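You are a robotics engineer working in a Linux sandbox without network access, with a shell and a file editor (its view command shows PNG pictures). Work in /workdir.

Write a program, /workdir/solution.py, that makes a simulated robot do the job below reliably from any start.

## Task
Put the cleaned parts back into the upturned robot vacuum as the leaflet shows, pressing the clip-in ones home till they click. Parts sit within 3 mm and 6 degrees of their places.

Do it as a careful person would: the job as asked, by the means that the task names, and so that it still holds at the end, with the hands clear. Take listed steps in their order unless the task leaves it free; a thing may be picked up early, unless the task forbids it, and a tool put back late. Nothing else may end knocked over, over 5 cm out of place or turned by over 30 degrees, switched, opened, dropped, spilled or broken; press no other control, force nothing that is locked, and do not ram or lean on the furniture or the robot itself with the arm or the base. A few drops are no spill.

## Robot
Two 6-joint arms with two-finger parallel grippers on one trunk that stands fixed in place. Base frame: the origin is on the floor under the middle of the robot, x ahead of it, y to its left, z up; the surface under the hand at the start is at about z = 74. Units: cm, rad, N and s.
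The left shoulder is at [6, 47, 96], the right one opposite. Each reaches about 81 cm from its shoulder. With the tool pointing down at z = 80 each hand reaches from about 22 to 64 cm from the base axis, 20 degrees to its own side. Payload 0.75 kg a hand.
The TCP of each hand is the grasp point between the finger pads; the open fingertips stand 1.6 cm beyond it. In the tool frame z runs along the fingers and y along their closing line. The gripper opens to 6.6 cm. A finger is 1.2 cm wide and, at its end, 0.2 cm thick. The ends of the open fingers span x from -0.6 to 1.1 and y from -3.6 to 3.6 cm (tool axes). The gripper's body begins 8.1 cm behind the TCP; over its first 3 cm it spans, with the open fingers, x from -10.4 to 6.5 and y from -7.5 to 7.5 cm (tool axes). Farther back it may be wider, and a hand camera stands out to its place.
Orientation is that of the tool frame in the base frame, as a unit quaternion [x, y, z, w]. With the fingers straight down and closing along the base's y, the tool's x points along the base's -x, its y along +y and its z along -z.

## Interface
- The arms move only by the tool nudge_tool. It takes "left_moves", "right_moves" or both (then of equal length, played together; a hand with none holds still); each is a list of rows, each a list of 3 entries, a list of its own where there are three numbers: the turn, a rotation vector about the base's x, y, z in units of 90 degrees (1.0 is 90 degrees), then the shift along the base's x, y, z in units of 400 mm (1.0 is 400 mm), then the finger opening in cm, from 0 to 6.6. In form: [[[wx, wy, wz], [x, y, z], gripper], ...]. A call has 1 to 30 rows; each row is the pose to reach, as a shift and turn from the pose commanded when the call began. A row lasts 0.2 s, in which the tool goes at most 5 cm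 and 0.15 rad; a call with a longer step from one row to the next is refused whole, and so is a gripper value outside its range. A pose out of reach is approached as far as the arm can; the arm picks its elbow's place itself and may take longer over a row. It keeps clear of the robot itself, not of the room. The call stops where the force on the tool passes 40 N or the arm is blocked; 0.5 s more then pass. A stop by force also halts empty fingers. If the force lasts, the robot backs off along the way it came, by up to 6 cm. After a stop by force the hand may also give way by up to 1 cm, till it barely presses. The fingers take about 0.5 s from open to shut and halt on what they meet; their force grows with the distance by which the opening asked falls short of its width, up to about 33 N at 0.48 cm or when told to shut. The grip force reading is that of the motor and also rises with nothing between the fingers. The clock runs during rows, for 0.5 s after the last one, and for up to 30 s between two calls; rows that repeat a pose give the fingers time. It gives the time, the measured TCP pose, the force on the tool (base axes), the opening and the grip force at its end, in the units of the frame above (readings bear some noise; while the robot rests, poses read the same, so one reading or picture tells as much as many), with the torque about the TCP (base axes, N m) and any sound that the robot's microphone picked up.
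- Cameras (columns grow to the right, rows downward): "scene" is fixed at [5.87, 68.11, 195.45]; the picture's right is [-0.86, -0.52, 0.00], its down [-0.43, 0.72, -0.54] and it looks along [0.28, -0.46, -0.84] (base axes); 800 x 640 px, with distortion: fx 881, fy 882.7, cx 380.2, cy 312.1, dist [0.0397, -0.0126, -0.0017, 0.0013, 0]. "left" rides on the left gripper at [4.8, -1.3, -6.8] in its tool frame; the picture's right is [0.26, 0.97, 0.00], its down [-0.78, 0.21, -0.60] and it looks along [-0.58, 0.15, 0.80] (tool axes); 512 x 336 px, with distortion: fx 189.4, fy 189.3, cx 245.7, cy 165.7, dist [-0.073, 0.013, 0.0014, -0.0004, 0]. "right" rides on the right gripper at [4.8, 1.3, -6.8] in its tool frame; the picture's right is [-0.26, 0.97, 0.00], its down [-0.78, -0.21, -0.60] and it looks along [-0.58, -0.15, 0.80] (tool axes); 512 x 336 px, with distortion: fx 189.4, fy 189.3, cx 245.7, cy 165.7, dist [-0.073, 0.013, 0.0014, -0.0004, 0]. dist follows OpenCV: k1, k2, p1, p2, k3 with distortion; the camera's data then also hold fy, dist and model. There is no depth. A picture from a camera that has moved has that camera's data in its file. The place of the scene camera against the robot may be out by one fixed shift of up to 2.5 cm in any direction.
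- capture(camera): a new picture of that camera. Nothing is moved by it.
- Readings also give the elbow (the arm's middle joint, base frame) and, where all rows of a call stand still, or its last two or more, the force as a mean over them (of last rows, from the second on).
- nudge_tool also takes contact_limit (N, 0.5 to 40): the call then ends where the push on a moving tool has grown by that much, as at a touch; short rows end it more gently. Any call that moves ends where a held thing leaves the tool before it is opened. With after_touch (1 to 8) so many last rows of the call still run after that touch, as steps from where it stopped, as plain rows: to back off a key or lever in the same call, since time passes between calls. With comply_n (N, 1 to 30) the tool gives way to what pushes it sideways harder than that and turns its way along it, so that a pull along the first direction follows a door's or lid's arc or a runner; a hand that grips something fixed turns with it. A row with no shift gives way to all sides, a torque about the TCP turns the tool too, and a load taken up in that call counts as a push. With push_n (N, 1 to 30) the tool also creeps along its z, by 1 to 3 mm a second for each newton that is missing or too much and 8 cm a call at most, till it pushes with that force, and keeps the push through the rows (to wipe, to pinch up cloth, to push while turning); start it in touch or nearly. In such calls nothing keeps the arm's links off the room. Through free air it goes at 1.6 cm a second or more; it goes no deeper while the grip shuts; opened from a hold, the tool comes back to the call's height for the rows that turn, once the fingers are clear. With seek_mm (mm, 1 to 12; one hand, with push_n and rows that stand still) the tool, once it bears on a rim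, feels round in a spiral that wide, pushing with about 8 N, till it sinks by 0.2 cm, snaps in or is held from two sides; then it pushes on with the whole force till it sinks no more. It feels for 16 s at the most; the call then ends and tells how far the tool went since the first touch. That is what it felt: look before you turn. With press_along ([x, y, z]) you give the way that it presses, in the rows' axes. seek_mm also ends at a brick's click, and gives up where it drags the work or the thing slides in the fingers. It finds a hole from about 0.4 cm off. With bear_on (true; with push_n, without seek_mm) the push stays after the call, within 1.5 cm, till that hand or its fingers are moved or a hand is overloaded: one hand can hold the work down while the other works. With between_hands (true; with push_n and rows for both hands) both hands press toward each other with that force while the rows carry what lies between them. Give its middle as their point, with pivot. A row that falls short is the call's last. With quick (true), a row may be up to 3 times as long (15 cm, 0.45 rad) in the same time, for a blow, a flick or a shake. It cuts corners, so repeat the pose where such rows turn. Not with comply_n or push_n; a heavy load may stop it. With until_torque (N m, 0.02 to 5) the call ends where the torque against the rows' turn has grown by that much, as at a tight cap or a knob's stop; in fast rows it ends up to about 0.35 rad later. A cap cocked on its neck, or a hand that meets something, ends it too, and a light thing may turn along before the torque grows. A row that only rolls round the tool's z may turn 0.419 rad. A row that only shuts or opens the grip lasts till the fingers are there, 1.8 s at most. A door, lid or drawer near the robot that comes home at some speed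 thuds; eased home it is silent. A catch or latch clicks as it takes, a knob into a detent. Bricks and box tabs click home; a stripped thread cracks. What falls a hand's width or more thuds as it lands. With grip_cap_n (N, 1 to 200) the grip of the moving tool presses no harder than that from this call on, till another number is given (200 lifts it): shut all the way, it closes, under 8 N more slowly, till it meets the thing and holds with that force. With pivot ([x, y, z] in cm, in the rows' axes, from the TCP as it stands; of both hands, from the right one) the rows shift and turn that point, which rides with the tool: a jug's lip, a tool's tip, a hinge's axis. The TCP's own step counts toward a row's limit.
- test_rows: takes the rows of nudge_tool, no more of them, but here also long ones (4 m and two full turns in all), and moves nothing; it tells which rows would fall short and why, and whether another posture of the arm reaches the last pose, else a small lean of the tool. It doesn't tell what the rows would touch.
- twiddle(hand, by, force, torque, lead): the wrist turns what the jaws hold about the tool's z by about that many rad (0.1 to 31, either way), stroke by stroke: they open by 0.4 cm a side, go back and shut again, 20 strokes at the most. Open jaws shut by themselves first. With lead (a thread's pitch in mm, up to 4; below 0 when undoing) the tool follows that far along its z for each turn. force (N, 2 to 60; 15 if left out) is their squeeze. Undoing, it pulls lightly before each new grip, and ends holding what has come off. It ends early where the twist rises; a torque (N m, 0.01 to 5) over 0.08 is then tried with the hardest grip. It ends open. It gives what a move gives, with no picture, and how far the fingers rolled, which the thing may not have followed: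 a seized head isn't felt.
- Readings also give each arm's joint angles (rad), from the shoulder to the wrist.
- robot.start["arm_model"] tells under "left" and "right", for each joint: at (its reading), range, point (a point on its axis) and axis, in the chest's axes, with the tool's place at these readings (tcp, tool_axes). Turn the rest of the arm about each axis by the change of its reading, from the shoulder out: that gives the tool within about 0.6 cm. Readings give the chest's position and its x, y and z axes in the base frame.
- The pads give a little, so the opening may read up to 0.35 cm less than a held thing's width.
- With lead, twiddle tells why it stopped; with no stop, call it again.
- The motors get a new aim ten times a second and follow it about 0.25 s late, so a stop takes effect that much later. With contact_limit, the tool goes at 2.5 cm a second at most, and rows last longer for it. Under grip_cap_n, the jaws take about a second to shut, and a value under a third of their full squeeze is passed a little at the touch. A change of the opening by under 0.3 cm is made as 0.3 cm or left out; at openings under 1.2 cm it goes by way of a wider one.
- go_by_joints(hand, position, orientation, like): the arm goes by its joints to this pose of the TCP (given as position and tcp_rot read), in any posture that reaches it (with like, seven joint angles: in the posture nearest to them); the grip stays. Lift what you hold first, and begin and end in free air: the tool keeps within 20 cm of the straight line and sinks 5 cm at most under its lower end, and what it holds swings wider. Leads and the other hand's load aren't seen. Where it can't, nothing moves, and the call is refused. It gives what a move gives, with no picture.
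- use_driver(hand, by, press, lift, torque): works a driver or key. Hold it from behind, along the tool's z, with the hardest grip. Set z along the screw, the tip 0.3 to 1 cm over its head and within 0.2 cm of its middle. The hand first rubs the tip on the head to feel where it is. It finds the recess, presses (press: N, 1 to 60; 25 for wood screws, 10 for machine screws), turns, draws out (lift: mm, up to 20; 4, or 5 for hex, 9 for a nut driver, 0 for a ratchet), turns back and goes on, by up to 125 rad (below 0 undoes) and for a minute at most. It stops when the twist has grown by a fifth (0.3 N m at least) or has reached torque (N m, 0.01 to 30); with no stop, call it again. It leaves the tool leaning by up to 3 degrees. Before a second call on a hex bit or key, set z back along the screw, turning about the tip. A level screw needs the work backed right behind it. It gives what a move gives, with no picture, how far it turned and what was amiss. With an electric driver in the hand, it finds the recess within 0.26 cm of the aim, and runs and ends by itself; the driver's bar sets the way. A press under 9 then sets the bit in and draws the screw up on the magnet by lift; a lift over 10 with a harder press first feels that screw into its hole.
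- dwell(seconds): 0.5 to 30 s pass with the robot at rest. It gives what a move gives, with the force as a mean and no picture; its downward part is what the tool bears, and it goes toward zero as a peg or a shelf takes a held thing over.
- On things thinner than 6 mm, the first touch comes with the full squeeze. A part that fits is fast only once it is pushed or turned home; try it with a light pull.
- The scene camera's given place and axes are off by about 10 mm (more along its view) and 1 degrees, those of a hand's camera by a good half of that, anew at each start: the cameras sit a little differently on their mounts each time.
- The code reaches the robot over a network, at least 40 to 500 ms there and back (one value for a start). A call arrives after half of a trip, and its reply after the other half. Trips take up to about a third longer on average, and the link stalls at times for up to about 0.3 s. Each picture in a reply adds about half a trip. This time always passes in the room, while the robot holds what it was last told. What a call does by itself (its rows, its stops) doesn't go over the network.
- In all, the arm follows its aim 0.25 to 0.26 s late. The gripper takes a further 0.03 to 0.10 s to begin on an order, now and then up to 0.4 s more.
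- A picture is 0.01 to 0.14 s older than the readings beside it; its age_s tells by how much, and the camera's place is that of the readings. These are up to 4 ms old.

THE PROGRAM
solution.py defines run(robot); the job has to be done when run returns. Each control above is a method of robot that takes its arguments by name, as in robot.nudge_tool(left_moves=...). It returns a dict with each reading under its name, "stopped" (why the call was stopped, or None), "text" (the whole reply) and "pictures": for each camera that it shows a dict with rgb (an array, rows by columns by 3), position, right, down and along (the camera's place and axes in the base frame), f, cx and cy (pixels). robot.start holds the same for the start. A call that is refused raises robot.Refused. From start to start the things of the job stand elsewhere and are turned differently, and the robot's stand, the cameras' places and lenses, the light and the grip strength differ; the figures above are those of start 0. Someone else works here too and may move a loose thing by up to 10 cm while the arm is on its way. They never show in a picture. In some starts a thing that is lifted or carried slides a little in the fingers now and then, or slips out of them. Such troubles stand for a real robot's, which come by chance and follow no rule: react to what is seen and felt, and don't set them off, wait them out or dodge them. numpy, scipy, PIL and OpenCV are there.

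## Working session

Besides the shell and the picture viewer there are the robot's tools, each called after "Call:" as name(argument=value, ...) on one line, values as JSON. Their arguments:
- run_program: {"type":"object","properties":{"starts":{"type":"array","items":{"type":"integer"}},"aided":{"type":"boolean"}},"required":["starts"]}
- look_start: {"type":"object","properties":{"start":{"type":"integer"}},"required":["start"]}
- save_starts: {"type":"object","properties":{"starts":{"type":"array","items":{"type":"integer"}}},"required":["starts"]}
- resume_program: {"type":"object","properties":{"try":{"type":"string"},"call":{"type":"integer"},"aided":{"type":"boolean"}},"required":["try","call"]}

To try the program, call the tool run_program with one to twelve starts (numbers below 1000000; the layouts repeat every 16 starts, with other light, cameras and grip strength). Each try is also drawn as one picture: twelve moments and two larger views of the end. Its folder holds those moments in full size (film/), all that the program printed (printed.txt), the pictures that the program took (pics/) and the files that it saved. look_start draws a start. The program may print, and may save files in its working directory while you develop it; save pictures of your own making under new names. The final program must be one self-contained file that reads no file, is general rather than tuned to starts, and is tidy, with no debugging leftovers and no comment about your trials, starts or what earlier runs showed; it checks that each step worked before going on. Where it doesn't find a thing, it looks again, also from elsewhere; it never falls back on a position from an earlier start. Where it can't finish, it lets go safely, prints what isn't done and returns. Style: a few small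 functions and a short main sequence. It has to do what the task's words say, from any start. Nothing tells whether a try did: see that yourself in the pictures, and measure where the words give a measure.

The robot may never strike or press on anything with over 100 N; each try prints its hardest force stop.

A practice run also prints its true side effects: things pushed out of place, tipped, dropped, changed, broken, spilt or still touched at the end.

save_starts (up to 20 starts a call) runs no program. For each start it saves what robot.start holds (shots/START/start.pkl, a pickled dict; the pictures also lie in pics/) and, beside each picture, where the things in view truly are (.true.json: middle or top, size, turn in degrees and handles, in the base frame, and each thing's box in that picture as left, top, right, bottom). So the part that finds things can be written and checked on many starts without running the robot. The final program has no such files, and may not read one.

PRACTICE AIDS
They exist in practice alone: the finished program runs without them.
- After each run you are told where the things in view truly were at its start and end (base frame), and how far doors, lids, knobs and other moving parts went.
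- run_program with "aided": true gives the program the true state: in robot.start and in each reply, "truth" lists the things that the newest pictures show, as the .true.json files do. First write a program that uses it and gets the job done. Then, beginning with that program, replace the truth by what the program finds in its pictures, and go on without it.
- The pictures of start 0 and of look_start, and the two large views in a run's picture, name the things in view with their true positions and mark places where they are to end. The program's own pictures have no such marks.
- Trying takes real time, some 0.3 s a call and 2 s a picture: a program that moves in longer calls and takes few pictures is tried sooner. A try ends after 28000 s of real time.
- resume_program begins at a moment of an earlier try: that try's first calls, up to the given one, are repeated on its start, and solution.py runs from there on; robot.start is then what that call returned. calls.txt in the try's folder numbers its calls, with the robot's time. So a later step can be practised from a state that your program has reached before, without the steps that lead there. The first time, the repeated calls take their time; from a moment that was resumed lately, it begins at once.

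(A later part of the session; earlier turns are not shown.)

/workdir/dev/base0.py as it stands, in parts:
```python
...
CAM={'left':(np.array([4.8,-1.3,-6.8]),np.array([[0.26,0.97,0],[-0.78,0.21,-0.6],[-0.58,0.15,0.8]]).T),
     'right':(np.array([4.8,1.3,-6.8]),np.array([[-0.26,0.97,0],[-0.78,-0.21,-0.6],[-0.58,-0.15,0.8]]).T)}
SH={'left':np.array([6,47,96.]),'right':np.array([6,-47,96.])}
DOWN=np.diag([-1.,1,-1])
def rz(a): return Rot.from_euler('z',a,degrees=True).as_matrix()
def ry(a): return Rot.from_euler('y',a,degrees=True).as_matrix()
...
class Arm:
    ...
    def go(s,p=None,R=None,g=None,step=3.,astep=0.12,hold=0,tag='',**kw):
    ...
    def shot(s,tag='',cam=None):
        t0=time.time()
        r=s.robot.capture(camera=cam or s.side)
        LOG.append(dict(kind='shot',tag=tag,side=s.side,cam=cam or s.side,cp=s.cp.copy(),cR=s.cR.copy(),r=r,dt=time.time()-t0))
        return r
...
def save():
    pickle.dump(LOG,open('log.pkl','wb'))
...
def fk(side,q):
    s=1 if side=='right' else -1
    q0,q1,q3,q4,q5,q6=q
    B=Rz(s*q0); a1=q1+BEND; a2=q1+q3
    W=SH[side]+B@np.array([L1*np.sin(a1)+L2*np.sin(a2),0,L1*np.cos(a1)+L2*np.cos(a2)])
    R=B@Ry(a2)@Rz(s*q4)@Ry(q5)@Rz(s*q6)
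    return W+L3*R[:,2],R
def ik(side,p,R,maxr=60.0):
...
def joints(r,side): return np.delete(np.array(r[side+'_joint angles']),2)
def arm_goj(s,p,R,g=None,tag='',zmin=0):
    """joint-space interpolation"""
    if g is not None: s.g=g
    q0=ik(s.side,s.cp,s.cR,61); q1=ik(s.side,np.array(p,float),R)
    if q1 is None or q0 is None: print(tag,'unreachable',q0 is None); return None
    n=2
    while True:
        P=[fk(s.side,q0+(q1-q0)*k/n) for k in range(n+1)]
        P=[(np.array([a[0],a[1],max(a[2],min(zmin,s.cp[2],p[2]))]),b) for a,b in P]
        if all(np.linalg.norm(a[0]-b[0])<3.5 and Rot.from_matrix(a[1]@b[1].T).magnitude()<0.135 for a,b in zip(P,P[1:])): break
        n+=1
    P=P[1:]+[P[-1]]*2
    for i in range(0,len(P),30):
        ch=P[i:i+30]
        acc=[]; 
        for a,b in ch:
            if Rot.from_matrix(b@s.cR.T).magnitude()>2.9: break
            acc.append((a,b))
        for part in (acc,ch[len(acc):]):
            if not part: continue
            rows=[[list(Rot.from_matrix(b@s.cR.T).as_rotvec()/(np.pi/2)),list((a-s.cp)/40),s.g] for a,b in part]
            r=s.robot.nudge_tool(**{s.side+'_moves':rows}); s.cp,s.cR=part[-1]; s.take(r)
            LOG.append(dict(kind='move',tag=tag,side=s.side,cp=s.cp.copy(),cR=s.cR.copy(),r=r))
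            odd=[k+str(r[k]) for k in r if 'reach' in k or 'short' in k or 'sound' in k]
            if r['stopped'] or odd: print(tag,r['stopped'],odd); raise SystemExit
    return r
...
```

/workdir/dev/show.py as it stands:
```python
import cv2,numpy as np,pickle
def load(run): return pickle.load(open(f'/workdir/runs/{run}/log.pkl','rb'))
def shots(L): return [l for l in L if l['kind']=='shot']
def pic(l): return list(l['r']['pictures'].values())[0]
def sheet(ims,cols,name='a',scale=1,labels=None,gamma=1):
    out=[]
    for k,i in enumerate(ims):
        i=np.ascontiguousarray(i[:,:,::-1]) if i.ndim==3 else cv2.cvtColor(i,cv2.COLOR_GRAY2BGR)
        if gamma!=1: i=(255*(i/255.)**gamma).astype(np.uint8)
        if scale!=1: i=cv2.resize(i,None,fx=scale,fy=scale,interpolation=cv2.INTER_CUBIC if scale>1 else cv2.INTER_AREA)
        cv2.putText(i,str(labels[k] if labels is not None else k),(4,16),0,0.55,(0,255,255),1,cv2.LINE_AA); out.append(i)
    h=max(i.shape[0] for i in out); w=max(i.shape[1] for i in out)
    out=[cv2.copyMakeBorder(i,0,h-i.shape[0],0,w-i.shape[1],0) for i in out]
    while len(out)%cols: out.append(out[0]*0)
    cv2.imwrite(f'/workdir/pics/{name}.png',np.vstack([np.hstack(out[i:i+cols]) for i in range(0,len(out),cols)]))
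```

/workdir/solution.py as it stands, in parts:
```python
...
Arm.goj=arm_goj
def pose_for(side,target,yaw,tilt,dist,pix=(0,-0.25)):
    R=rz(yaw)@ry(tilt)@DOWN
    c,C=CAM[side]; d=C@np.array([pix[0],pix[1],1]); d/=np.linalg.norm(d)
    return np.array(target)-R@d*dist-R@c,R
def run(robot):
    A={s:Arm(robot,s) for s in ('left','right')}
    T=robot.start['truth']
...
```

View /workdir/pics/a.png

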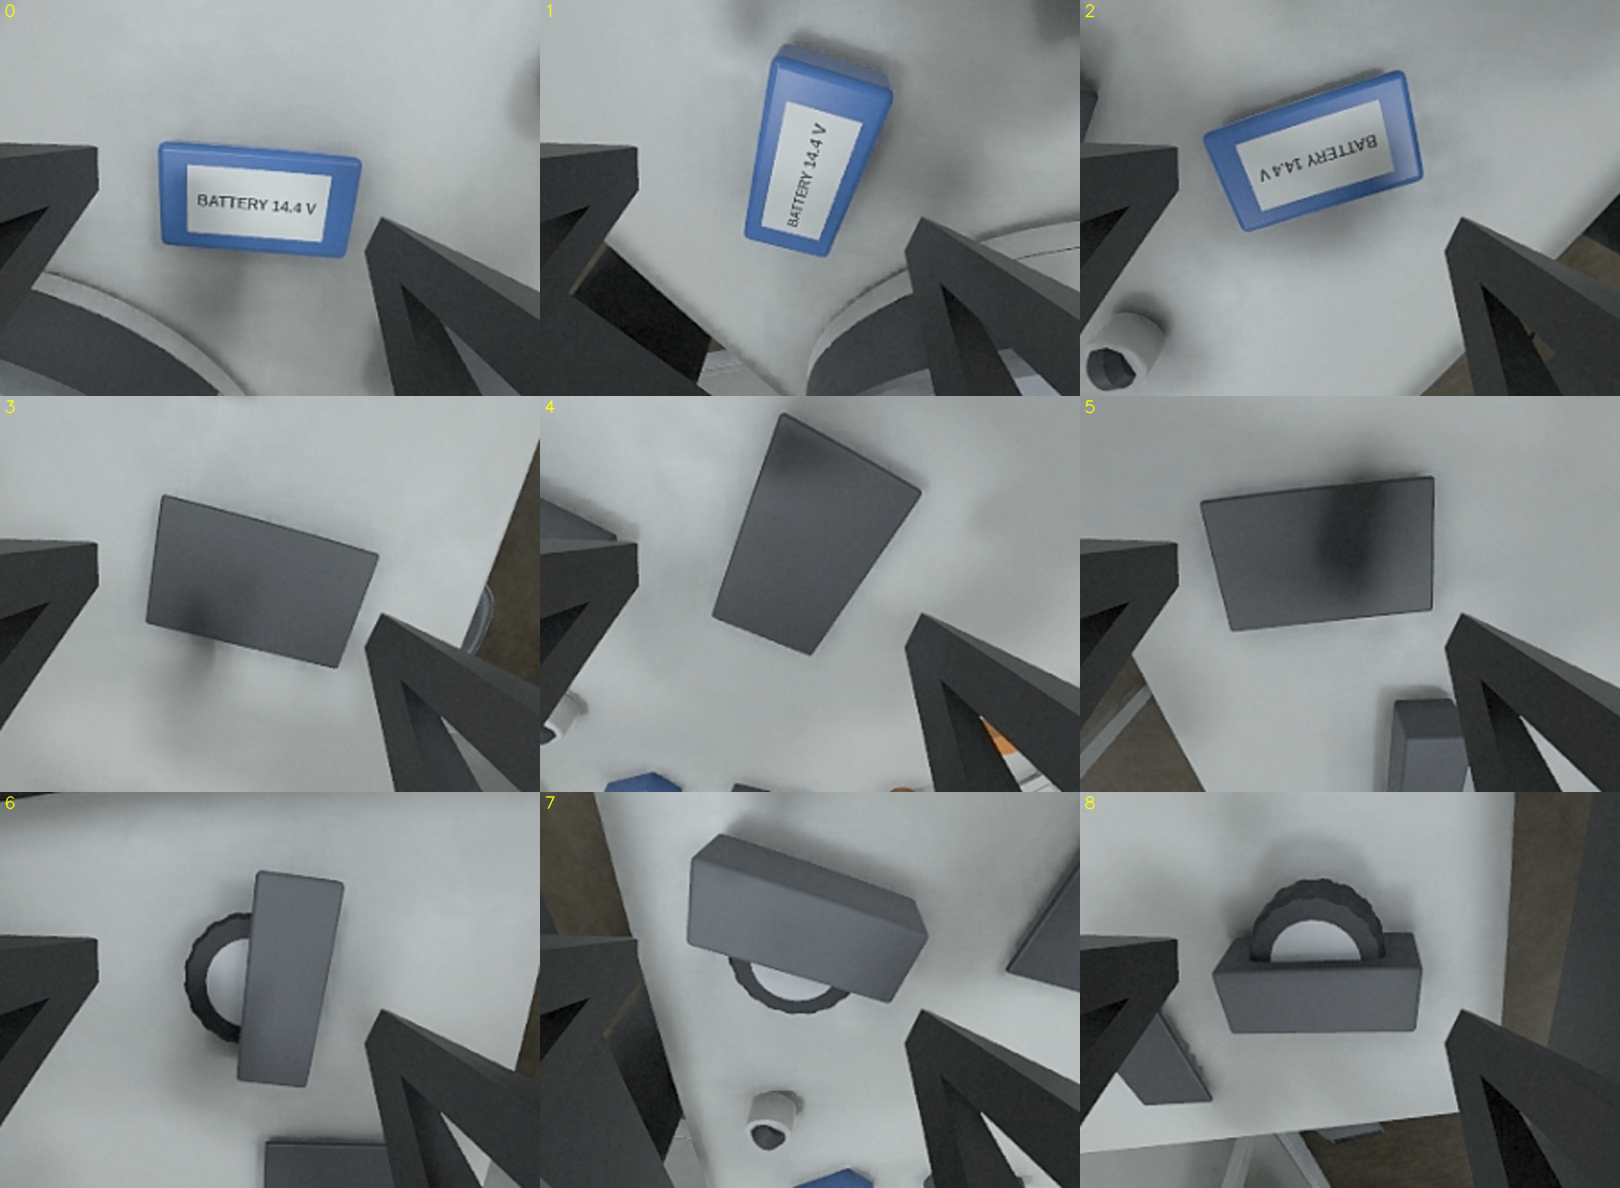

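```bash
cd /workdir/dev; cat > an1.py <<'EOF'
exec(open('base0.py').read())
from show import *
L=[l for l in load('004_start8') if l['kind']=='move' and l['side']=='left']
def jac(side,q):
    p,R=fk(side,q); J=np.zeros((6,6))
    for i in range(6):
        d=np.zeros(6); d[i]=1e-5; p2,R2=fk(side,q+d)
        J[:3,i]=(p2-p)/1e-5/100; J[3:,i]=Rot.from_matrix(R2@R.T).as_rotvec()/1e-5
    return J
prev=None
for l in L[:34]:
    r=l['r']; qc=ik('left',l['cp'],l['cR'],61); q=joints(r,'left')
    if qc is None: continue
    tau=jac('left',q).T@np.r_[r['left_ft_force'],r['left_torque']]
    if prev is not None: print(np.sign(qc-prev).astype(int),((q-qc)*1000).round(0),tau.round(2))
    prev=qc
EOF
python3 an1.py
```

```text
[-1  1 -1  1  1  1] [ -4. -18.  42.  -0. -22.  -5.] [ 0.03  0.33  0.91 -0.1   0.86 -0.1 ]
[ 1 -1  1 -1 -1 -1] [-15.  32. -13.  23.  22.  -9.] [-0.39 -0.86 -2.72 -0.1  -2.16  0.07]
[ 1  1 -1  1  1  1] [  3.  -5.  16. -23.   7.   2.] [ 0.17  0.82  2.2  -0.01  1.73 -0.09]
[ 1  1 -1  1  1  1] [  3.   1.   7. -21.  16.   3.] [ 0.21  0.2   1.53 -0.01  1.42 -0.09]
[ 1 -1  1 -1 -1 -1] [-11.  12.  22.  16. -12.  -7.] [-0.23  0.03 -2.1  -0.07 -1.8   0.06]
[-1  1 -1 -1 -1 -1] [ 11.  29. -49.  -3.  73.   4.] [0.43 1.3  2.55 0.42 2.04 0.07]
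[ 1 -1  1  1 -1 -1] [  4.  52. -57.  -6.  72.   2.] [ 0.08 -0.52 -2.4  -0.08 -2.01  0.08]
[ 1 -1  1 -1 -1  1] [  3.  47. -47.   2.  67. -13.] [ 0.72  0.4  -1.78  0.07 -1.64 -0.06]
[-1  1 -1  1 -1  1] [  0. -11.  30.  23.  -6. -26.] [-0.63  0.55  2.35 -0.05  1.73 -0.02]
[-1  1 -1  1 -1  1] [  1. -11.  30.  18.  -4. -22.] [-0.2   0.02  1.86  0.    1.58 -0.05]
[ 1 -1  1 -1  1  1] [ -1.  17.  15.   5. -11.  -9.] [ 1.24 -0.28 -2.35  0.04 -1.93 -0.05]
[ 0 -1 -1  1  1 -1] [ -1.  13.  35.   3. -18.  -3.] [-0.02  1.7   0.96  0.17  0.08  0.03]
[-1 -1  1  1  1 -1] [ -5.   5.  11.  20.   0. -11.] [ 0.06  0.55 -0.42  0.09 -0.58  0.07]
[ 0 -1 -1 -1  1  1] [ -5.   7.  21.  20.   2. -11.] [ 0.1   1.11  0.49  0.07 -0.27  0.06]
[-1 -1  1  1 -1 -1] [  1.  20. -23.   4.  53.  -1.] [-0.17  0.69 -0.82 -0.02 -0.75  0.03]
[ 0 -1 -1 -1  1  1] [ -1.  24. -12.  10.  48. -11.] [ 0.33  0.9   0.37  0.09 -0.16 -0.02]
[ 1  1  1 -1 -1  1] [ -0. -20.  17. -10.  -3.   5.] [-0.17 -0.81 -0.13 -0.09  0.29 -0.02]
[ 0 -1 -1  1  1 -1] [ -0.  -1.  24. -13.  -5.  16.] [-0.35  1.18  0.8  -0.   -0.03  0.06]
[-1 -1  1  1 -1  1] [ 18.   8. -11. -39.  38.  38.] [ 0.15  0.06 -1.38 -0.1  -0.76 -0.12]
[ 0 -1 -1 -1  1  1] [ 18.  12.  -3. -32.  35.  31.] [-0.01  1.26  0.94 -0.02  0.08 -0.  ]
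[ 1 -1  1 -1 -1 -1] [-16.  -6.   4.  46.   9. -43.] [ 0.34  0.15 -1.05  0.07 -0.61  0.06]
[ 1 -1  1 -1 -1 -1] [-18.  -5.  -9.  79.  29. -87.] [ 0.06  0.   -0.62 -0.   -0.29  0.05]
[ 1 -1  1 -1 -1 -1] [  0.  -3. -17.  65.  55. -59.] [-0.06  0.39 -0.6  -0.06 -0.29  0.02]
[ 0 -1 -1  1  1 -1] [  0.  10.  -9.  38.  52. -33.] [-0.06  1.33  0.95  0.11  0.07 -0.  ]
[-1  1 -1  1  1  1] [ -8. -19.   9.  25.  21. -39.] [ 0.11  0.3   1.5  -0.04  0.75 -0.1 ]
[-1  1 -1  1  1  1] [ -5. -19.  15.  20.  11. -27.] [ 0.11  0.24  1.53 -0.09  0.8  -0.1 ]
[-1 -1 -1 -1  1  1] [ -6.   1.  14.  20.  13. -24.] [-0.23  1.06  0.72 -0.18 -0.13 -0.04]
[-1 -1  1  1 -1 -1] [ -2.   8. -19.  -2.  55.   3.] [-0.11  0.19 -1.49  0.08 -0.89  0.01]
[-1 -1 -1 -1  1  1] [ -3.  10.  -9.   4.  51. -11.] [-0.08  0.87  0.29 -0.03 -0.3   0.01]
[ 1  1  1 -1 -1  1] [  1. -27.  11. -11.   6.   5.] [-0.53 -0.51 -0.84 -0.35 -0.17 -0.04]
[ 1 -1 -1  1  1 -1] [  1. -11.  21. -12.   4.  11.] [-0.1   0.68  0.56  0.02 -0.04  0.01]
[-1  1  1  1 -1  1] [ 23. -13.  -7. -64.  34.  67.] [ 0.41 -0.34 -1.44 -0.01 -0.62 -0.13]
[-1 -1 -1 -1  1  1] [ 20.  -1.   0. -44.  38.  51.] [ 0.07  1.12  0.75  0.02 -0.02 -0.02]
```

```bash
cd /workdir/dev; cat > an1.py <<'EOF'
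exec(open('base0.py').read())
from show import *
np.set_printoptions(precision=2)
L=[l for l in load('004_start8') if l['kind']=='move' and l['side']=='left']
prev=None
for l in L[:34]:
    r=l['r']; p=np.array(r['left_position']); R=Rot.from_quat(r['left_tcp_rot']).as_matrix()
    if prev is not None: print((l['cp']-prev).round(0),'e',p-l['cp'],Rot.from_matrix(R@l['cR'].T).as_rotvec(degrees=True).round(1),r['left_ft_force'],r['left_torque'],r['t'])
    prev=l['cp']
EOF
python3 an1.py
```

```text
[9. 2. 1.] e [-0.    0.37 -0.19] [ 0.  -0.1  0.3] [-2.5, 3.5, 0.1] [-0.01, 0.0, -0.1] 7.3
[-1. -2.  0.] e [ 0.07  0.56 -1.33] [1.2 2.3 0.5] [6.9, -8.7, -0.4] [0.06, 0.01, 0.07] 11.4
[ 0. -1.  0.] e [-0.05  0.53 -0.2 ] [ 1.7 -0.5 -0.2] [-5.2, 7.2, -0.1] [-0.01, -0.06, -0.09] 17.0
[ 0. -0. -0.] e [-0.02  0.52 -0.18] [ 1.7 -0.2 -0.2] [-4.3, 5.8, 0.8] [0.01, -0.05, -0.09] 18.6
[-1. -3. -0.] e [ 0.01  0.57 -1.44] [0.7 1.4 0.5] [5.5, -8.1, -1.7] [0.07, 0.04, 0.06] 23.5
[ 8. -0.  1.] e [-0.63  0.16 -0.42] [2.4 1.5 0.6] [-6.8, 7.5, -0.6] [0.03, 0.09, 0.08] 29.2
[-8. -4.  0.] e [-0.21  0.41 -1.6 ] [3.6 1.4 0.8] [5.2, -9.6, -0.8] [0.03, 0.06, 0.09] 31.2
[-6. -0.  0.] e [-0.25  0.32 -1.41] [3.7 1.  0.1] [2.8, -8.9, -2.0] [0.12, 0.08, -0.04] 33.1
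[12.  1. -1.] e [-0.55  0.25 -0.41] [ 0.3  1.  -1.1] [-4.8, 8.8, 0.5] [-0.08, -0.01, -0.05] 38.6
[ 1.  0. -0.] e [-0.62  0.31 -0.47] [ 0.5  1.1 -1. ] [-4.8, 7.5, 1.4] [0.04, 0.05, -0.06] 40.0
[-9. -1. -0.] e [-0.15  0.34 -1.47] [ 1.1  0.6 -0.5] [2.9, -9.6, -1.3] [-0.02, 0.03, -0.07] 42.2
[0. 0. 3.] e [-0.28  0.59 -1.98] [ 1.6  0.9 -0.2] [0.0, 0.0, -3.0] [-0.05, -0.04, 0.02] 44.1
[-3. 21. -8.] e [-0.44  0.27 -0.45] [0.1 1.4 0.4] [1.1, -1.9, -2.3] [-0.05, -0.05, 0.07] 46.7
[0. 0. 3.] e [-0.69  0.56 -0.72] [0.6 1.9 0.4] [-0.2, -0.4, -3.1] [-0.06, -0.09, 0.06] 48.6
[ 1.  2. -3.] e [-0.49  0.1  -0.25] [ 1.5  2.5 -0.4] [2.9, -2.7, -3.0] [0.09, 0.03, 0.01] 52.2
[ 0. -0.  3.] e [-0.75  0.33 -0.6 ] [ 1.7  3.  -0.8] [-0.3, -0.9, -2.6] [-0.07, -0.03, -0.01] 54.0
[-3. -3. -3.] e [0.01 0.35 0.46] [-0.2 -0.7 -0.1] [-0.2, 1.0, 2.6] [0.07, 0.06, 0.0] 59.6
[0. 0. 3.] e [-0.23  0.79 -0.5 ] [ 1.2 -0.   0.4] [0.4, 0.8, -3.2] [-0.11, -0.08, 0.04] 61.5
[ 2.  2. -3.] e [-0.5   0.18 -0.15] [ 2.4  0.5 -0.6] [2.8, -3.6, -1.5] [0.13, 0.01, -0.12] 64.8
[0. 0. 3.] e [-0.75  0.41 -0.52] [ 2.8  0.9 -0.5] [-0.3, 0.4, -3.3] [-0.08, -0.05, 0.0] 66.7
[-0.  1. -2.] e [-0.06  0.45 -0.02] [0.  1.4 0.5] [1.5, -3.4, -1.5] [0.05, 0.03, 0.07] 71.8
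[-0. -0. -0.] e [-0.07  0.44  0.06] [0.9 2.  0.2] [1.0, -1.7, -0.6] [0.04, 0.01, 0.06] 74.4
[-1. -1. -1.] e [0.02 0.46 0.19] [2.  0.8 1.2] [1.7, -2.1, -1.9] [0.05, 0.01, 0.04] 77.7
[0. 0. 3.] e [-0.25  0.78 -0.42] [2.8 1.3 0.9] [0.1, 0.2, -3.7] [-0.05, -0.04, -0.02] 79.6
[ 9. 23. -3.] e [-0.53  0.05  0.49] [-1.   1.  -0.6] [-4.0, 0.9, 0.6] [0.0, -0.07, -0.11] 84.7
[-0.  3. -0.] e [-0.58 -0.13  0.41] [-1.   0.5 -0.5] [-4.3, 0.5, 0.9] [0.0, -0.08, -0.1] 86.6
[0. 0. 3.] e [-0.8  -0.06 -0.22] [-1.   1.7 -0.4] [-0.3, 0.9, -3.4] [-0.01, -0.07, -0.04] 88.5
[-1.  2. -3.] e [-0.34 -0.14  0.13] [-0.7  2.4 -0.3] [4.9, 0.1, -2.5] [0.01, 0.11, -0.01] 92.0
[-0.  0.  3.] e [-0.72 -0.18 -0.11] [-0.8  2.8 -0.7] [0.8, 0.1, -3.4] [-0.03, -0.09, 0.03] 93.9
[-0. -4. -3.] e [-0.12  0.2   0.63] [ 0.2 -0.7 -0.2] [2.1, 1.4, 1.1] [0.03, 0.06, -0.03] 99.5
[-0.  0.  3.] e [-0.69  0.37 -0.08] [0.7 0.5 0.1] [-0.3, 0.4, -2.4] [-0.02, -0.11, -0.01] 101.4
[ 0.  2. -3.] e [-0.32 -0.16  0.41] [ 1.6  1.  -0.5] [3.6, -1.3, -0.3] [0.06, 0.08, -0.13] 104.7
[0. 0. 3.] e [-0.73 -0.09 -0.06] [ 1.4  2.1 -0.2] [0.2, -0.2, -3.9] [-0.06, -0.07, -0.02] 106.6
```

```bash
cd /workdir/dev; cat > an2.py <<'EOF'
exec(open('base0.py').read())
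from show import *
S=shots(load('004_start8'))
def proj(p,P):
    C=np.array([p['right'],p['down'],p['along']]); c=(P-p['position'])@C.T
    K=np.array([[p['f'],0,p['cx']],[0,p['fy'],p['cy']],[0,0,1]])
    uv=cv2.projectPoints(c.reshape(-1,3),np.zeros(3),np.zeros(3),K,p['dist'])[0].reshape(P.shape[:-1]+(2,))
    uv[c[...,2]<0.3*np.linalg.norm(c,axis=-1)]=-1
    return uv.astype(np.float32)
g=(np.arange(680)-340)/20
X,Y=np.meshgrid(g,-g); P=np.stack([X,Y,X*0],-1)@rz(-88).T+[37.7,-6.6,81.1]
ims=[]
d=pickle.load(open('../shots/12/start.pkl','rb'))
for p in [pic(S[i]) for i in (0,1,5,6)]:
    i=cv2.remap(p['rgb'],proj(p,P),None,cv2.INTER_CUBIC); i=(255*(i/255.)**0.7).astype(np.uint8)
    i[40::100]=(255,0,0); i[:,40::100]=(255,0,0); ims.append(i)
sheet(ims,2)
EOF
python3 an2.py
```

```text
(no output)
```

View /workdir/pics/a.png

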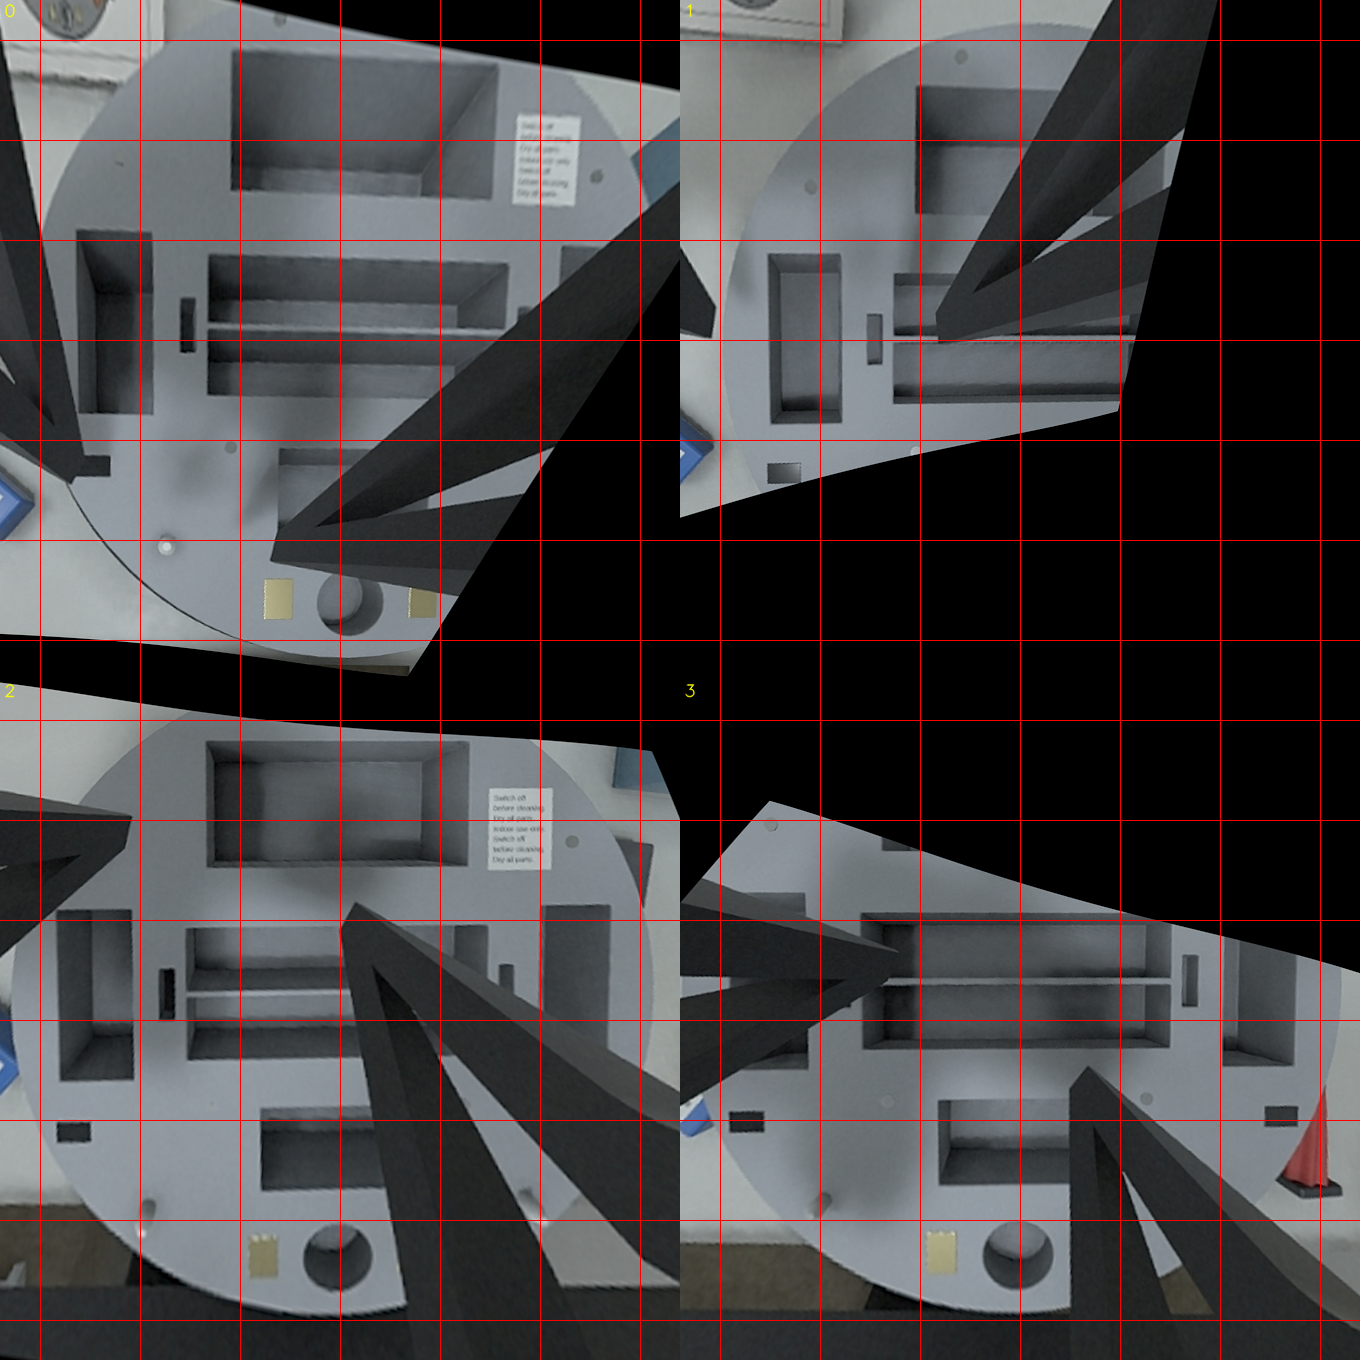

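```bash
cd /workdir && python3 - <<'EOF'
s=open('dev/base0.py').read()
s=s.replace("""    P=P[1:]+[P[-1]]*2
""","""    P=P[1:]+[P[-1]]*2
    sub=P[::3]+[P[-1]]
    if all(Rot.from_matrix(b@s.cR.T).magnitude()<3.1 for a,b in sub):
        t=s.robot.test_rows(**{s.side+'_moves':[[list(Rot.from_matrix(b@s.cR.T).as_rotvec()/(np.pi/2)),list((a-s.cp)/40),s.g] for a,b in sub[:30]]})
        if t['text'] not in SEEN: SEEN.add(t['text']); print(tag,'TEST',t['text'],list(t))
        if 'short by' in t['text']: return None
""").replace("LOG=[]","LOG=[]; SEEN=set()").replace("print(tag,r['stopped'],odd); raise SystemExit","print(tag,r['stopped'],odd); s.cp,s.cR=s.p.copy(),s.R.copy(); return None")
s+='''
def pose_for(side,target,yaw,tilt,dist,pix=(0,-0.25)):
    R=rz(yaw)@ry(tilt)@DOWN
    c,C=CAM[side]; d=C@np.array([pix[0],pix[1],1]); d/=np.linalg.norm(d)
    return np.array(target)-R@d*dist-R@c,R
'''
open('dev/base0.py','w').write(s)
EOF
cat dev/base0.py > solution.py; cat >> solution.py <<'EOF'
def run(robot):
    A={s:Arm(robot,s) for s in ('left','right')}
    T=robot.start['truth']
    try:
        A['left'].goj([36,35,100],DOWN)
        vac=np.array(T[0]['centre']); vac[2]=81
        for side in ('right','left'):
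            a=A[side]; sg=1 if side=='left' else -1
            for off,dist,tilt,yaw in [((0,0),24,-15,-130*sg),((0,0),26,-15,-40*sg),((-9,0),14,0,0),((-9,8*sg),13,15,-20*sg),((0,10*sg),14,5,0),((0,8*sg),14,0,-90*sg),((0,8*sg),14,0,90*sg),((0,4*sg),14,-10,-40*sg),((8,4*sg),15,20,160*sg),((0,0),15,20,150*sg),((-6,0),15,20,150*sg),((0,0),15,-25,-20*sg)]:
                p,R=pose_for(side,vac+[*off,0],yaw,tilt,dist)
                if p[2]>84.5 and a.goj(p,R,tag=f'vac{off}',zmin=90): a.shot('vac')
            a.goj([40,35*sg,88],DOWN,zmin=90)
            for g in (6.6,5,3.5,2,0):
                a.go(g=g,hold=5); a.shot('fingers')
            a.go(g=6.6,hold=3)
            done=set()
            for t in T[1:]:
                if (t['centre'][1]>0)!=(sg>0) or t['name']=='leaflet' or (t['name'] in done and sg>0): continue
                done.add(t['name'])
                c=np.array(t['centre'])
                for yaw,tilt,dist in [(0,10,15),(-80,-5,15),(80,-5,15),(160,20,15),(0,-38,17),(-70,-38,17),(70,-38,17)]:
                    rad=np.degrees(np.arctan2(*(c-SH[side])[[1,0]]))
                    p,R=pose_for(side,c,yaw+rad,tilt,dist+(2 if max(t['size'])>11 else 0),pix=(0,-0.25 if tilt>-30 else -0.1))
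                    p[2]=max(p[2],81.5)
                    if np.hypot(*(p-vac)[:2])<24: p[2]=max(p[2],85)
                    if ik(side,p,R) is None or (p[0]>56 and p[1]>0): continue
                    if a.goj(p,R,tag=t['name'],zmin=86): a.shot(t['name'])
            a.goj(a.cp+[0,0,8],a.cR)
            a.goj([32,40*sg,100],DOWN)
    finally: save()
EOF
```

```text
(no output)
```

Call:
run_program(starts=[1,6], aided=true)

```text
start 1: the program ran to its end; ended at 474 s after 278 calls; force stops 0; side effects: none; picture: runs/005_start1/film.png
truly, at the start (base frame, cm): robot vacuum middle [46.2, -8.4, 77.9], turned -89.0 degrees; battery pack middle [41.3, 14.5, 75.0], turned -124.0 degrees; brush roller middle [28.1, -36.5, 75.4], turned 105.0 degrees; brush roller middle [34.8, -33.7, 75.4], turned -86.0 degrees; foam filter middle [35.3, -52.6, 74.6], turned 18.0 degrees; pleated filter middle [47.0, -52.6, 74.7], turned -41.0 degrees; battery cover middle [32.7, 38.8, 74.5], turned 10.0 degrees; drive wheel unit middle [42.0, 25.1, 75.6], turned -141.0 degrees; drive wheel unit middle [47.6, 38.8, 75.6], turned -31.0 degrees; swivel caster middle [32.8, 27.9, 75.7], turned -37.0 degrees; side brush middle [56.2, 17.3, 74.8], turned 81.0 degrees; side brush middle [56.1, 36.4, 74.8], turned 50.0 degrees; roller guard middle [43.9, -35.9, 75.2], turned -101.0 degrees; dust cassette middle [62.6, -32.1, 76.0], turned -157.0 degrees; cassette lid middle [57.5, -51.2, 74.5], turned 109.0 degrees; leaflet middle [74.0, 22.0, 87.3], turned -90.0 degrees
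truly, at the end (base frame, cm): robot vacuum middle [46.2, -8.4, 77.9], turned -89.0 degrees; battery pack middle [41.3, 14.5, 75.0], turned -124.0 degrees; brush roller middle [28.1, -36.5, 75.4], turned 105.0 degrees; brush roller middle [34.8, -33.7, 75.4], turned -86.0 degrees; foam filter middle [35.3, -52.6, 74.6], turned 18.0 degrees; pleated filter middle [47.0, -52.6, 74.7], turned -41.0 degrees; battery cover middle [32.7, 38.8, 74.5], turned 10.0 degrees; drive wheel unit middle [42.0, 25.1, 75.6], turned -141.0 degrees; drive wheel unit middle [47.6, 38.8, 75.6], turned -31.0 degrees; swivel caster middle [32.8, 27.9, 75.7], turned -37.0 degrees; side brush middle [56.2, 17.3, 74.8], turned 81.0 degrees; side brush middle [56.1, 36.4, 74.8], turned 50.0 degrees; roller guard middle [43.9, -35.9, 75.2], turned -101.0 degrees; dust cassette middle [64.5, -32.1, 76.0], turned -147.0 degrees; cassette lid middle [57.5, -51.2, 74.5], turned 109.0 degrees
ight t 60.0 cmd [38.833 -9.328 87.891] err [-0.183 -0.312 -0.651] rot [-2.665  1.318 -0.503] F [3.4, 4.2, -1.6] stop None [] 0.7s
 right t 62.4 cmd [38.833 -9.328 87.891] err [-0.193 -0.422 -0.661] rot [-3.022  1.34  -0.556] F [1.8, 2.4, -1.9] stop None [] 0.6s
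brush roller TEST right hand would fall short: row 9, 10 (row 9: joint 6 at its end (1 is at the shoulder); short by 1.9 cm and 3.176 rad; another posture of the arm reaches the last pose) ['stopped', 'text', 'right hand would fall short', 'truth', 'pictures']
brush roller TEST right hand would fall short: row 9, 10, 11, 12, 13, 14 (row 9: joint 6 at its end (1 is at the shoulder); short by 1.2 cm and 2.845 rad; another posture of the arm reaches the last pose) ['stopped', 'text', 'right hand would fall short', 'truth', 'pictures']
brush roller None ["right hand out of reach, approached as far as the arm canrow 8 (row 8: the arm would meet the robot's body; short by 0.2 cm and 0.087 rad)"]
vac(0, 0) unreachable False
vac(-9, 0) unreachable False
vac(-9, 8) unreachable False
vac(0, 10) unreachable False
vac(0, 8) unreachable False
vac(0, 8) unreachable False
vac(0, 4) unreachable False
vac(8, 4) unreachable False
vac(0, 0) unreachable False
vac(0, 0) TEST left hand would fall short: row 9, 10 (row 9: joint 2 at its end (1 is at the shoulder); short by 0.4 cm and 3.229 rad; another posture of the arm reaches the last pose) ['stopped', 'text', 'left hand would fall short', 'truth', 'pictures']
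 TEST left hand would fall short: row 9, 10, 11 (row 9: joint 6 at its end (1 is at the shoulder); short by 2.7 cm and 3.142 rad; another posture of the arm reaches the last pose) ['stopped', 'text', 'left hand would fall short', 'truth', 'pictures']
 left t 308.0 cmd [38.833 -7.472 87.891] err [ 0.197  0.332 -0.451] rot [2.625 1.116 1.107] F [-0.7, 2.8, 0.6] stop None [] 0.6s
 left t 310.5 cmd [38.833 -7.472 87.891] err [ 0.177  0.342 -0.471] rot [2.655 1.225 1.102] F [-3.9, 7.5, -0.3] stop None [] 0.7s
 left t 313.1 cmd [38.833 -7.472 87.891] err [ 0.147  0.362 -0.481] rot [2.793 1.305 1.117] F [-3.8, 6.7, -0.5] stop None [] 0.8s
 left t 315.4 cmd [38.833 -7.472 87.891] err [ 0.117  0.372 -0.481] rot [2.823 1.414 1.112] F [-4.4, 6.5, 0.0] stop None [] 0.6s
 left t 317.9 cmd [38.833 -7.472 87.891] err [ 0.137  0.222 -0.701] rot [2.55  1.116 0.841] F [3.4, -6.4, 1.3] stop None [] 0.7s
 left t 320.8 cmd [38.833 -7.472 87.891] err [ 0.147  0.212 -0.671] rot [2.55  1.116 0.841] F [-1.3, 1.2, -0.1] stop None [] 0.8s

start 6: the program ran to its end; ended at 385 s after 275 calls; force stops 0; side effects: none; picture: runs/005_start6/film.png
truly, at the start (base frame, cm): robot vacuum middle [39.0, 3.4, 77.9], turned -84.0 degrees; battery pack middle [23.6, 41.4, 75.0], turned 85.0 degrees; brush roller middle [23.8, -23.5, 75.4], turned -99.0 degrees; brush roller middle [31.1, -24.2, 75.4], turned -96.0 degrees; foam filter middle [38.7, -43.6, 74.6], turned -73.0 degrees; pleated filter middle [24.0, -37.6, 74.7], turned -5.0 degrees; battery cover middle [49.8, 48.8, 74.5], turned 30.0 degrees; drive wheel unit middle [26.1, 29.1, 75.6], turned -159.0 degrees; drive wheel unit middle [36.4, 27.1, 76.7], turned -62.0 degrees; swivel caster middle [36.5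, 36.1, 75.7], turned 13.0 degrees; side brush middle [46.7, 32.6, 74.8], turned -138.0 degrees; side brush middle [56.1, 34.0, 74.8], turned 92.0 degrees; roller guard middle [39.7, -26.6, 75.2], turned -85.0 degrees; dust cassette middle [64.7, -14.1, 76.0], turned 39.0 degrees; cassette lid middle [68.3, -28.3, 74.5], turned 77.0 degrees; leaflet middle [69.5, 31.4, 87.3], turned -90.0 degrees
truly, at the end (base frame, cm): robot vacuum middle [39.0, 3.4, 77.9], turned -84.0 degrees; battery pack middle [23.6, 41.4, 75.0], turned 85.0 degrees; brush roller middle [23.8, -23.5, 75.4], turned -99.0 degrees; brush roller middle [31.1, -24.2, 75.4], turned -96.0 degrees; foam filter middle [38.7, -43.6, 74.6], turned -73.0 degrees; pleated filter middle [24.0, -37.6, 74.7], turned -5.0 degrees; battery cover middle [49.8, 48.8, 74.5], turned 30.0 degrees; drive wheel unit middle [26.1, 29.1, 75.6], turned -159.0 degrees; drive wheel unit middle [38.9, 26.6, 76.7], turned -63.0 degrees; swivel caster middle [36.5, 36.1, 75.7], turned 13.0 degrees; side brush middle [46.7, 32.6, 74.8], turned -138.0 degrees; side brush middle [56.1, 34.0, 74.8], turned 92.0 degrees; roller guard middle [39.7, -26.6, 75.2], turned -85.0 degrees; dust cassette middle [64.7, -14.1, 76.0], turned 39.0 degrees; cassette lid middle [68.3, -28.3, 74.5], turned 77.0 degrees; leaflet middle [69.5, 31.4, 87.3], turned -90.0 degrees
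 last pose from here) ['stopped', 'text', 'right hand would fall short', 'truth', 'pictures']
vac(0, 0) TEST left hand would fall short: row 9, 10 (row 9: joint 6 at its end (1 is at the shoulder); short by 0.3 cm and 2.356 rad; another posture of the arm reaches the last pose) ['stopped', 'text', 'left hand would fall short', 'truth', 'pictures']
 TEST left hand would fall short: row 9, 10, 11 (row 9: joint 6 at its end (1 is at the shoulder); short by 1.8 cm and 3.176 rad; another posture of the arm reaches the last pose) ['stopped', 'text', 'left hand would fall short', 'truth', 'pictures']
 left t 238.5 cmd [31.633  4.328 87.891] err [-0.023  0.392 -0.731] rot [2.911 1.72  0.393] F [2.6, -5.5, -1.6] stop None [] 0.6s
 left t 240.7 cmd [31.633  4.328 87.891] err [-0.023  0.402 -0.721] rot [2.911 1.72  0.393] F [3.3, -6.0, -0.9] stop None [] 0.6s
 left t 242.8 cmd [31.633  4.328 87.891] err [-0.033  0.412 -0.701] rot [2.911 1.72  0.393] F [2.9, -6.3, -1.7] stop None [] 0.6s
 left t 245.0 cmd [31.633  4.328 87.891] err [-0.043  0.412 -0.691] rot [2.821 1.744 0.265] F [3.2, -5.9, -1.5] stop None [] 0.6s
 left t 247.1 cmd [31.633  4.328 87.891] err [-0.033  0.402 -0.671] rot [2.821 1.744 0.265] F [2.7, -6.2, -1.7] stop None [] 0.7s
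 left t 249.9 cmd [31.633  4.328 87.891] err [ 0.017  0.392 -0.641] rot [2.604 1.451 0.37 ] F [1.2, -1.1, 0.3] stop None [] 0.8s
battery pack TEST left hand would fall short: row 9 (row 9: the arm would meet the robot's body; short by 2.5 cm and 3.543 rad; another posture of the arm reaches the last pose) ['stopped', 'text', 'left hand would fall short', 'truth', 'pictures']
battery pack TEST left hand would fall short: row 7, 8, 9, 10 (row 7: the arm would meet the robot's body; short by 0.4 cm and 0.227 rad; no clear posture reaches the last pose from here; it does with the tool turned by [0.0, 0.209, -0.157] rad about the base axes) ['stopped', 'text', 'left hand would fall short', 'truth', 'pictures']
battery pack TEST left hand would fall short: row 1, 2, 3, 4 (row 1: the arm would meet the robot's body; short by 0.3 cm and 0.017 rad; no clear posture reaches the last pose from here) ['stopped', 'text', 'left hand would fall short', 'truth', 'pictures']
drive wheel unit TEST left hand would fall short: row 4, 5, 6, 7, 8, 9, 10, 11 (row 4: the arm would meet the robot's body; short by 0.9 cm and 0.244 rad; no clear posture reaches the last pose from here) ['stopped', 'text', 'left hand would fall short', 'truth', 'pictures']
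```

```bash
cd /workdir/dev; python3 -c "
from show import *
import collections
for r in ['005_start1','005_start6']:
    S=shots(load(r)); d=collections.defaultdict(list)
    for i,l in enumerate(S): d[l['side'][0]+' '+l['tag']].append(i)
    print(dict(d))
S=shots(load('005_start1'))
idx=[i for i,l in enumerate(S) if l['tag'] in('brush roller','roller guard')]
idx=idx[:3]+idx[4:7]+idx[-7:-1]
sheet([pic(S[i])['rgb'][0:220,80:420] for i in idx],3,scale=1.6,gamma=0.7,labels=idx)
"
```

```text
{'r vac': [0, 1, 2, 3, 4, 5, 6, 7, 8, 9, 10], 'r fingers': [11, 12, 13, 14, 15], 'r brush roller': [16, 17, 18, 19, 20, 21, 22, 23, 24], 'r foam filter': [25, 26, 27, 28, 29], 'r pleated filter': [30, 31, 32, 33, 34, 35], 'r roller guard': [36, 37, 38, 39, 40, 41], 'r dust cassette': [42, 43, 44, 45, 46], 'r cassette lid': [47, 48, 49, 50, 51, 52], 'l vac': [53, 54], 'l fingers': [55, 56, 57, 58, 59], 'l battery pack': [60, 61, 62, 63, 64, 65], 'l battery cover': [66, 67, 68, 69, 70], 'l drive wheel unit': [71, 72, 73, 74, 75, 76], 'l swivel caster': [77, 78, 79, 80, 81, 82], 'l side brush': [83, 84, 85]}
{'r vac': [0, 1, 2, 3, 4, 5, 6, 7, 8, 9, 10], 'r fingers': [11, 12, 13, 14, 15], 'r brush roller': [16, 17, 18, 19, 20, 21, 22, 23, 24, 25], 'r foam filter': [26, 27, 28, 29, 30, 31], 'r pleated filter': [32, 33, 34, 35], 'r roller guard': [36, 37, 38, 39, 40, 41], 'r dust cassette': [42], 'r cassette lid': [43], 'l vac': [44, 45, 46, 47, 48, 49, 50, 51, 52, 53, 54], 'l fingers': [55, 56, 57, 58, 59], 'l battery pack': [60, 61], 'l battery cover': [62, 63, 64, 65, 66, 67], 'l drive wheel unit': [68, 69, 70, 71, 72], 'l swivel caster': [73, 74, 75, 76, 77, 78], 'l side brush': [79, 80, 81, 82, 83, 84]}
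```

View /workdir/pics/a.png

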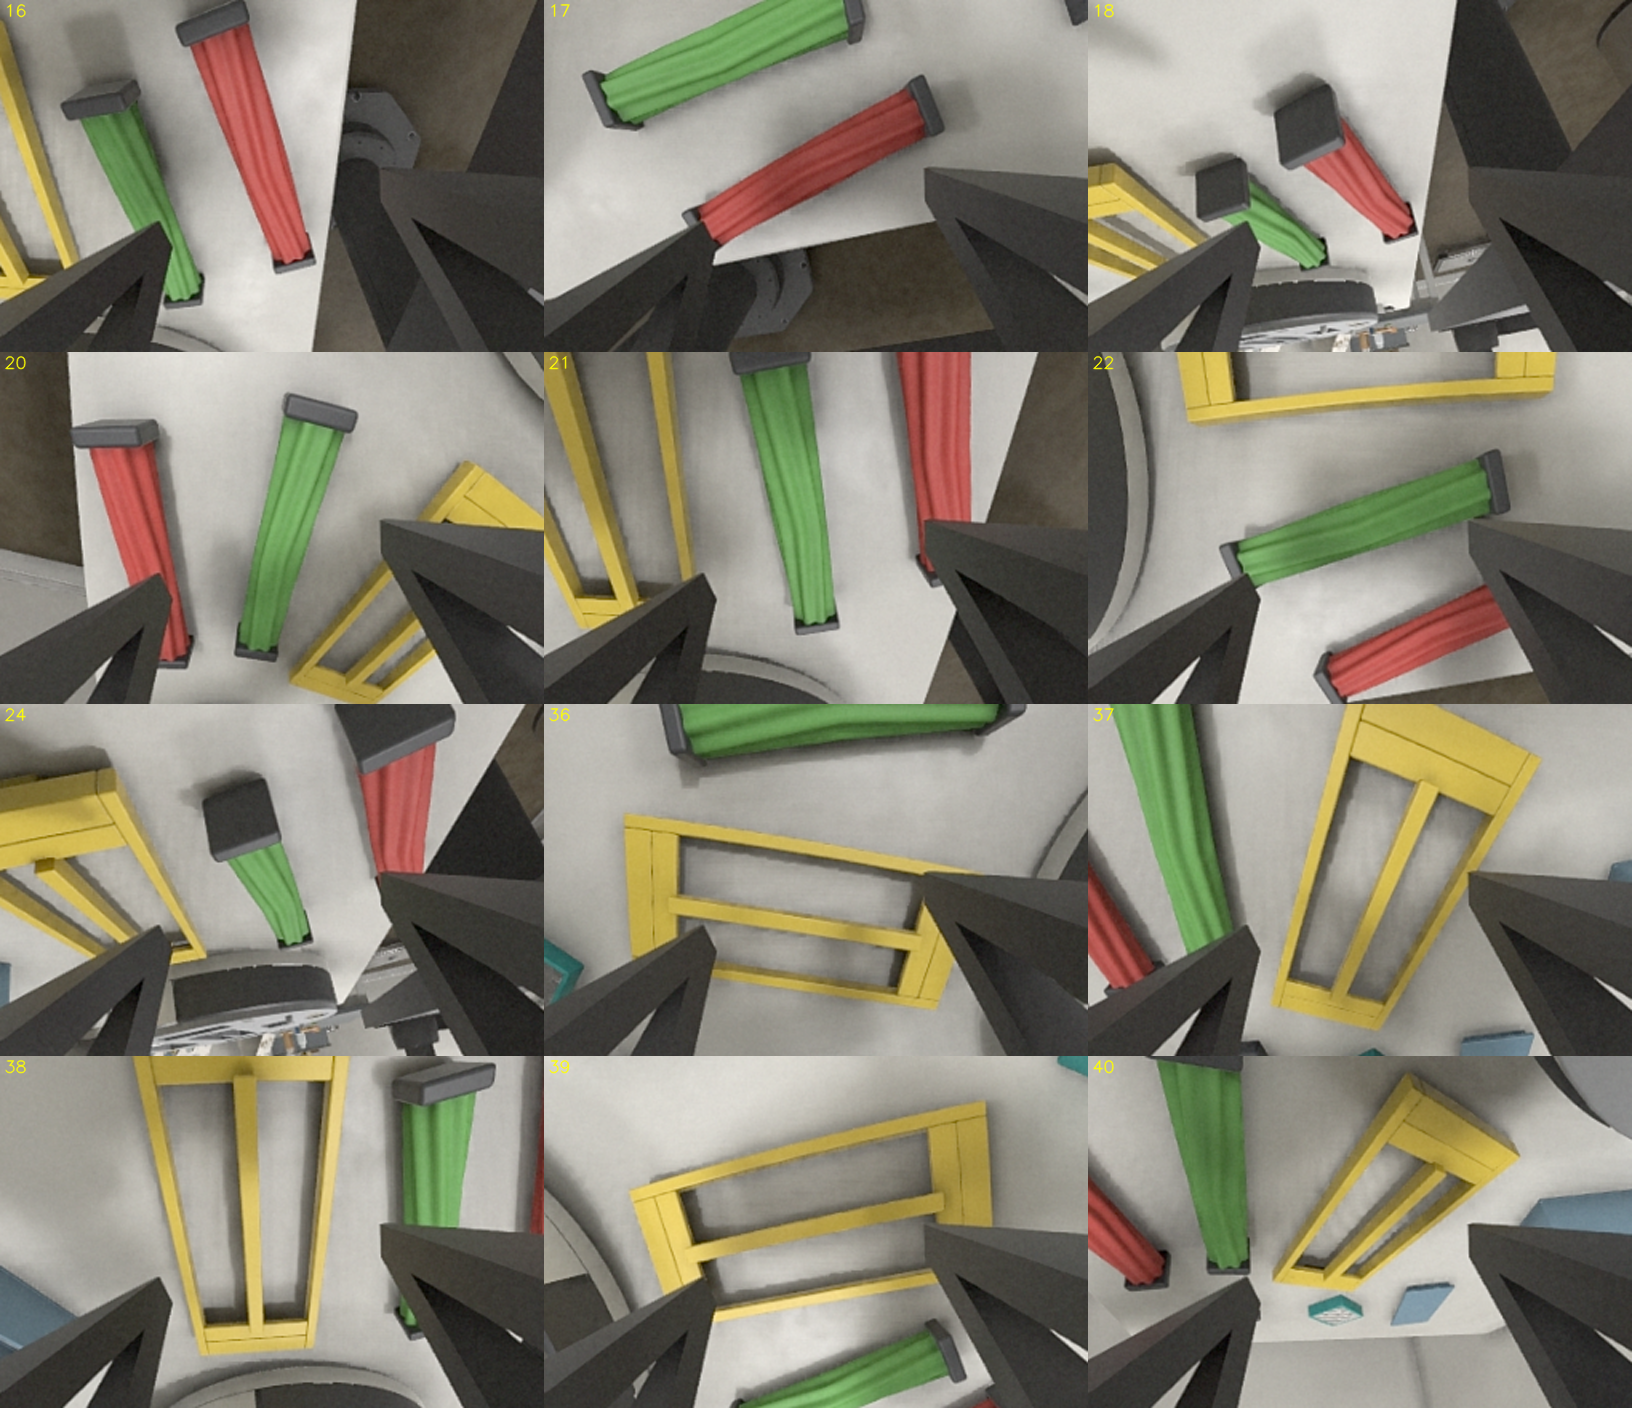

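```bash
cd /workdir/dev; python3 -c "
from show import *
S=shots(load('005_start1'))
idx=[25,28,30,31,34,35,42,43,44,45,47,51,77,81,83,84]
sheet([pic(S[i])['rgb'][20:200,150:350] for i in idx],4,scale=2.1,gamma=0.7,labels=idx)
"
```

```text
(no output)
```

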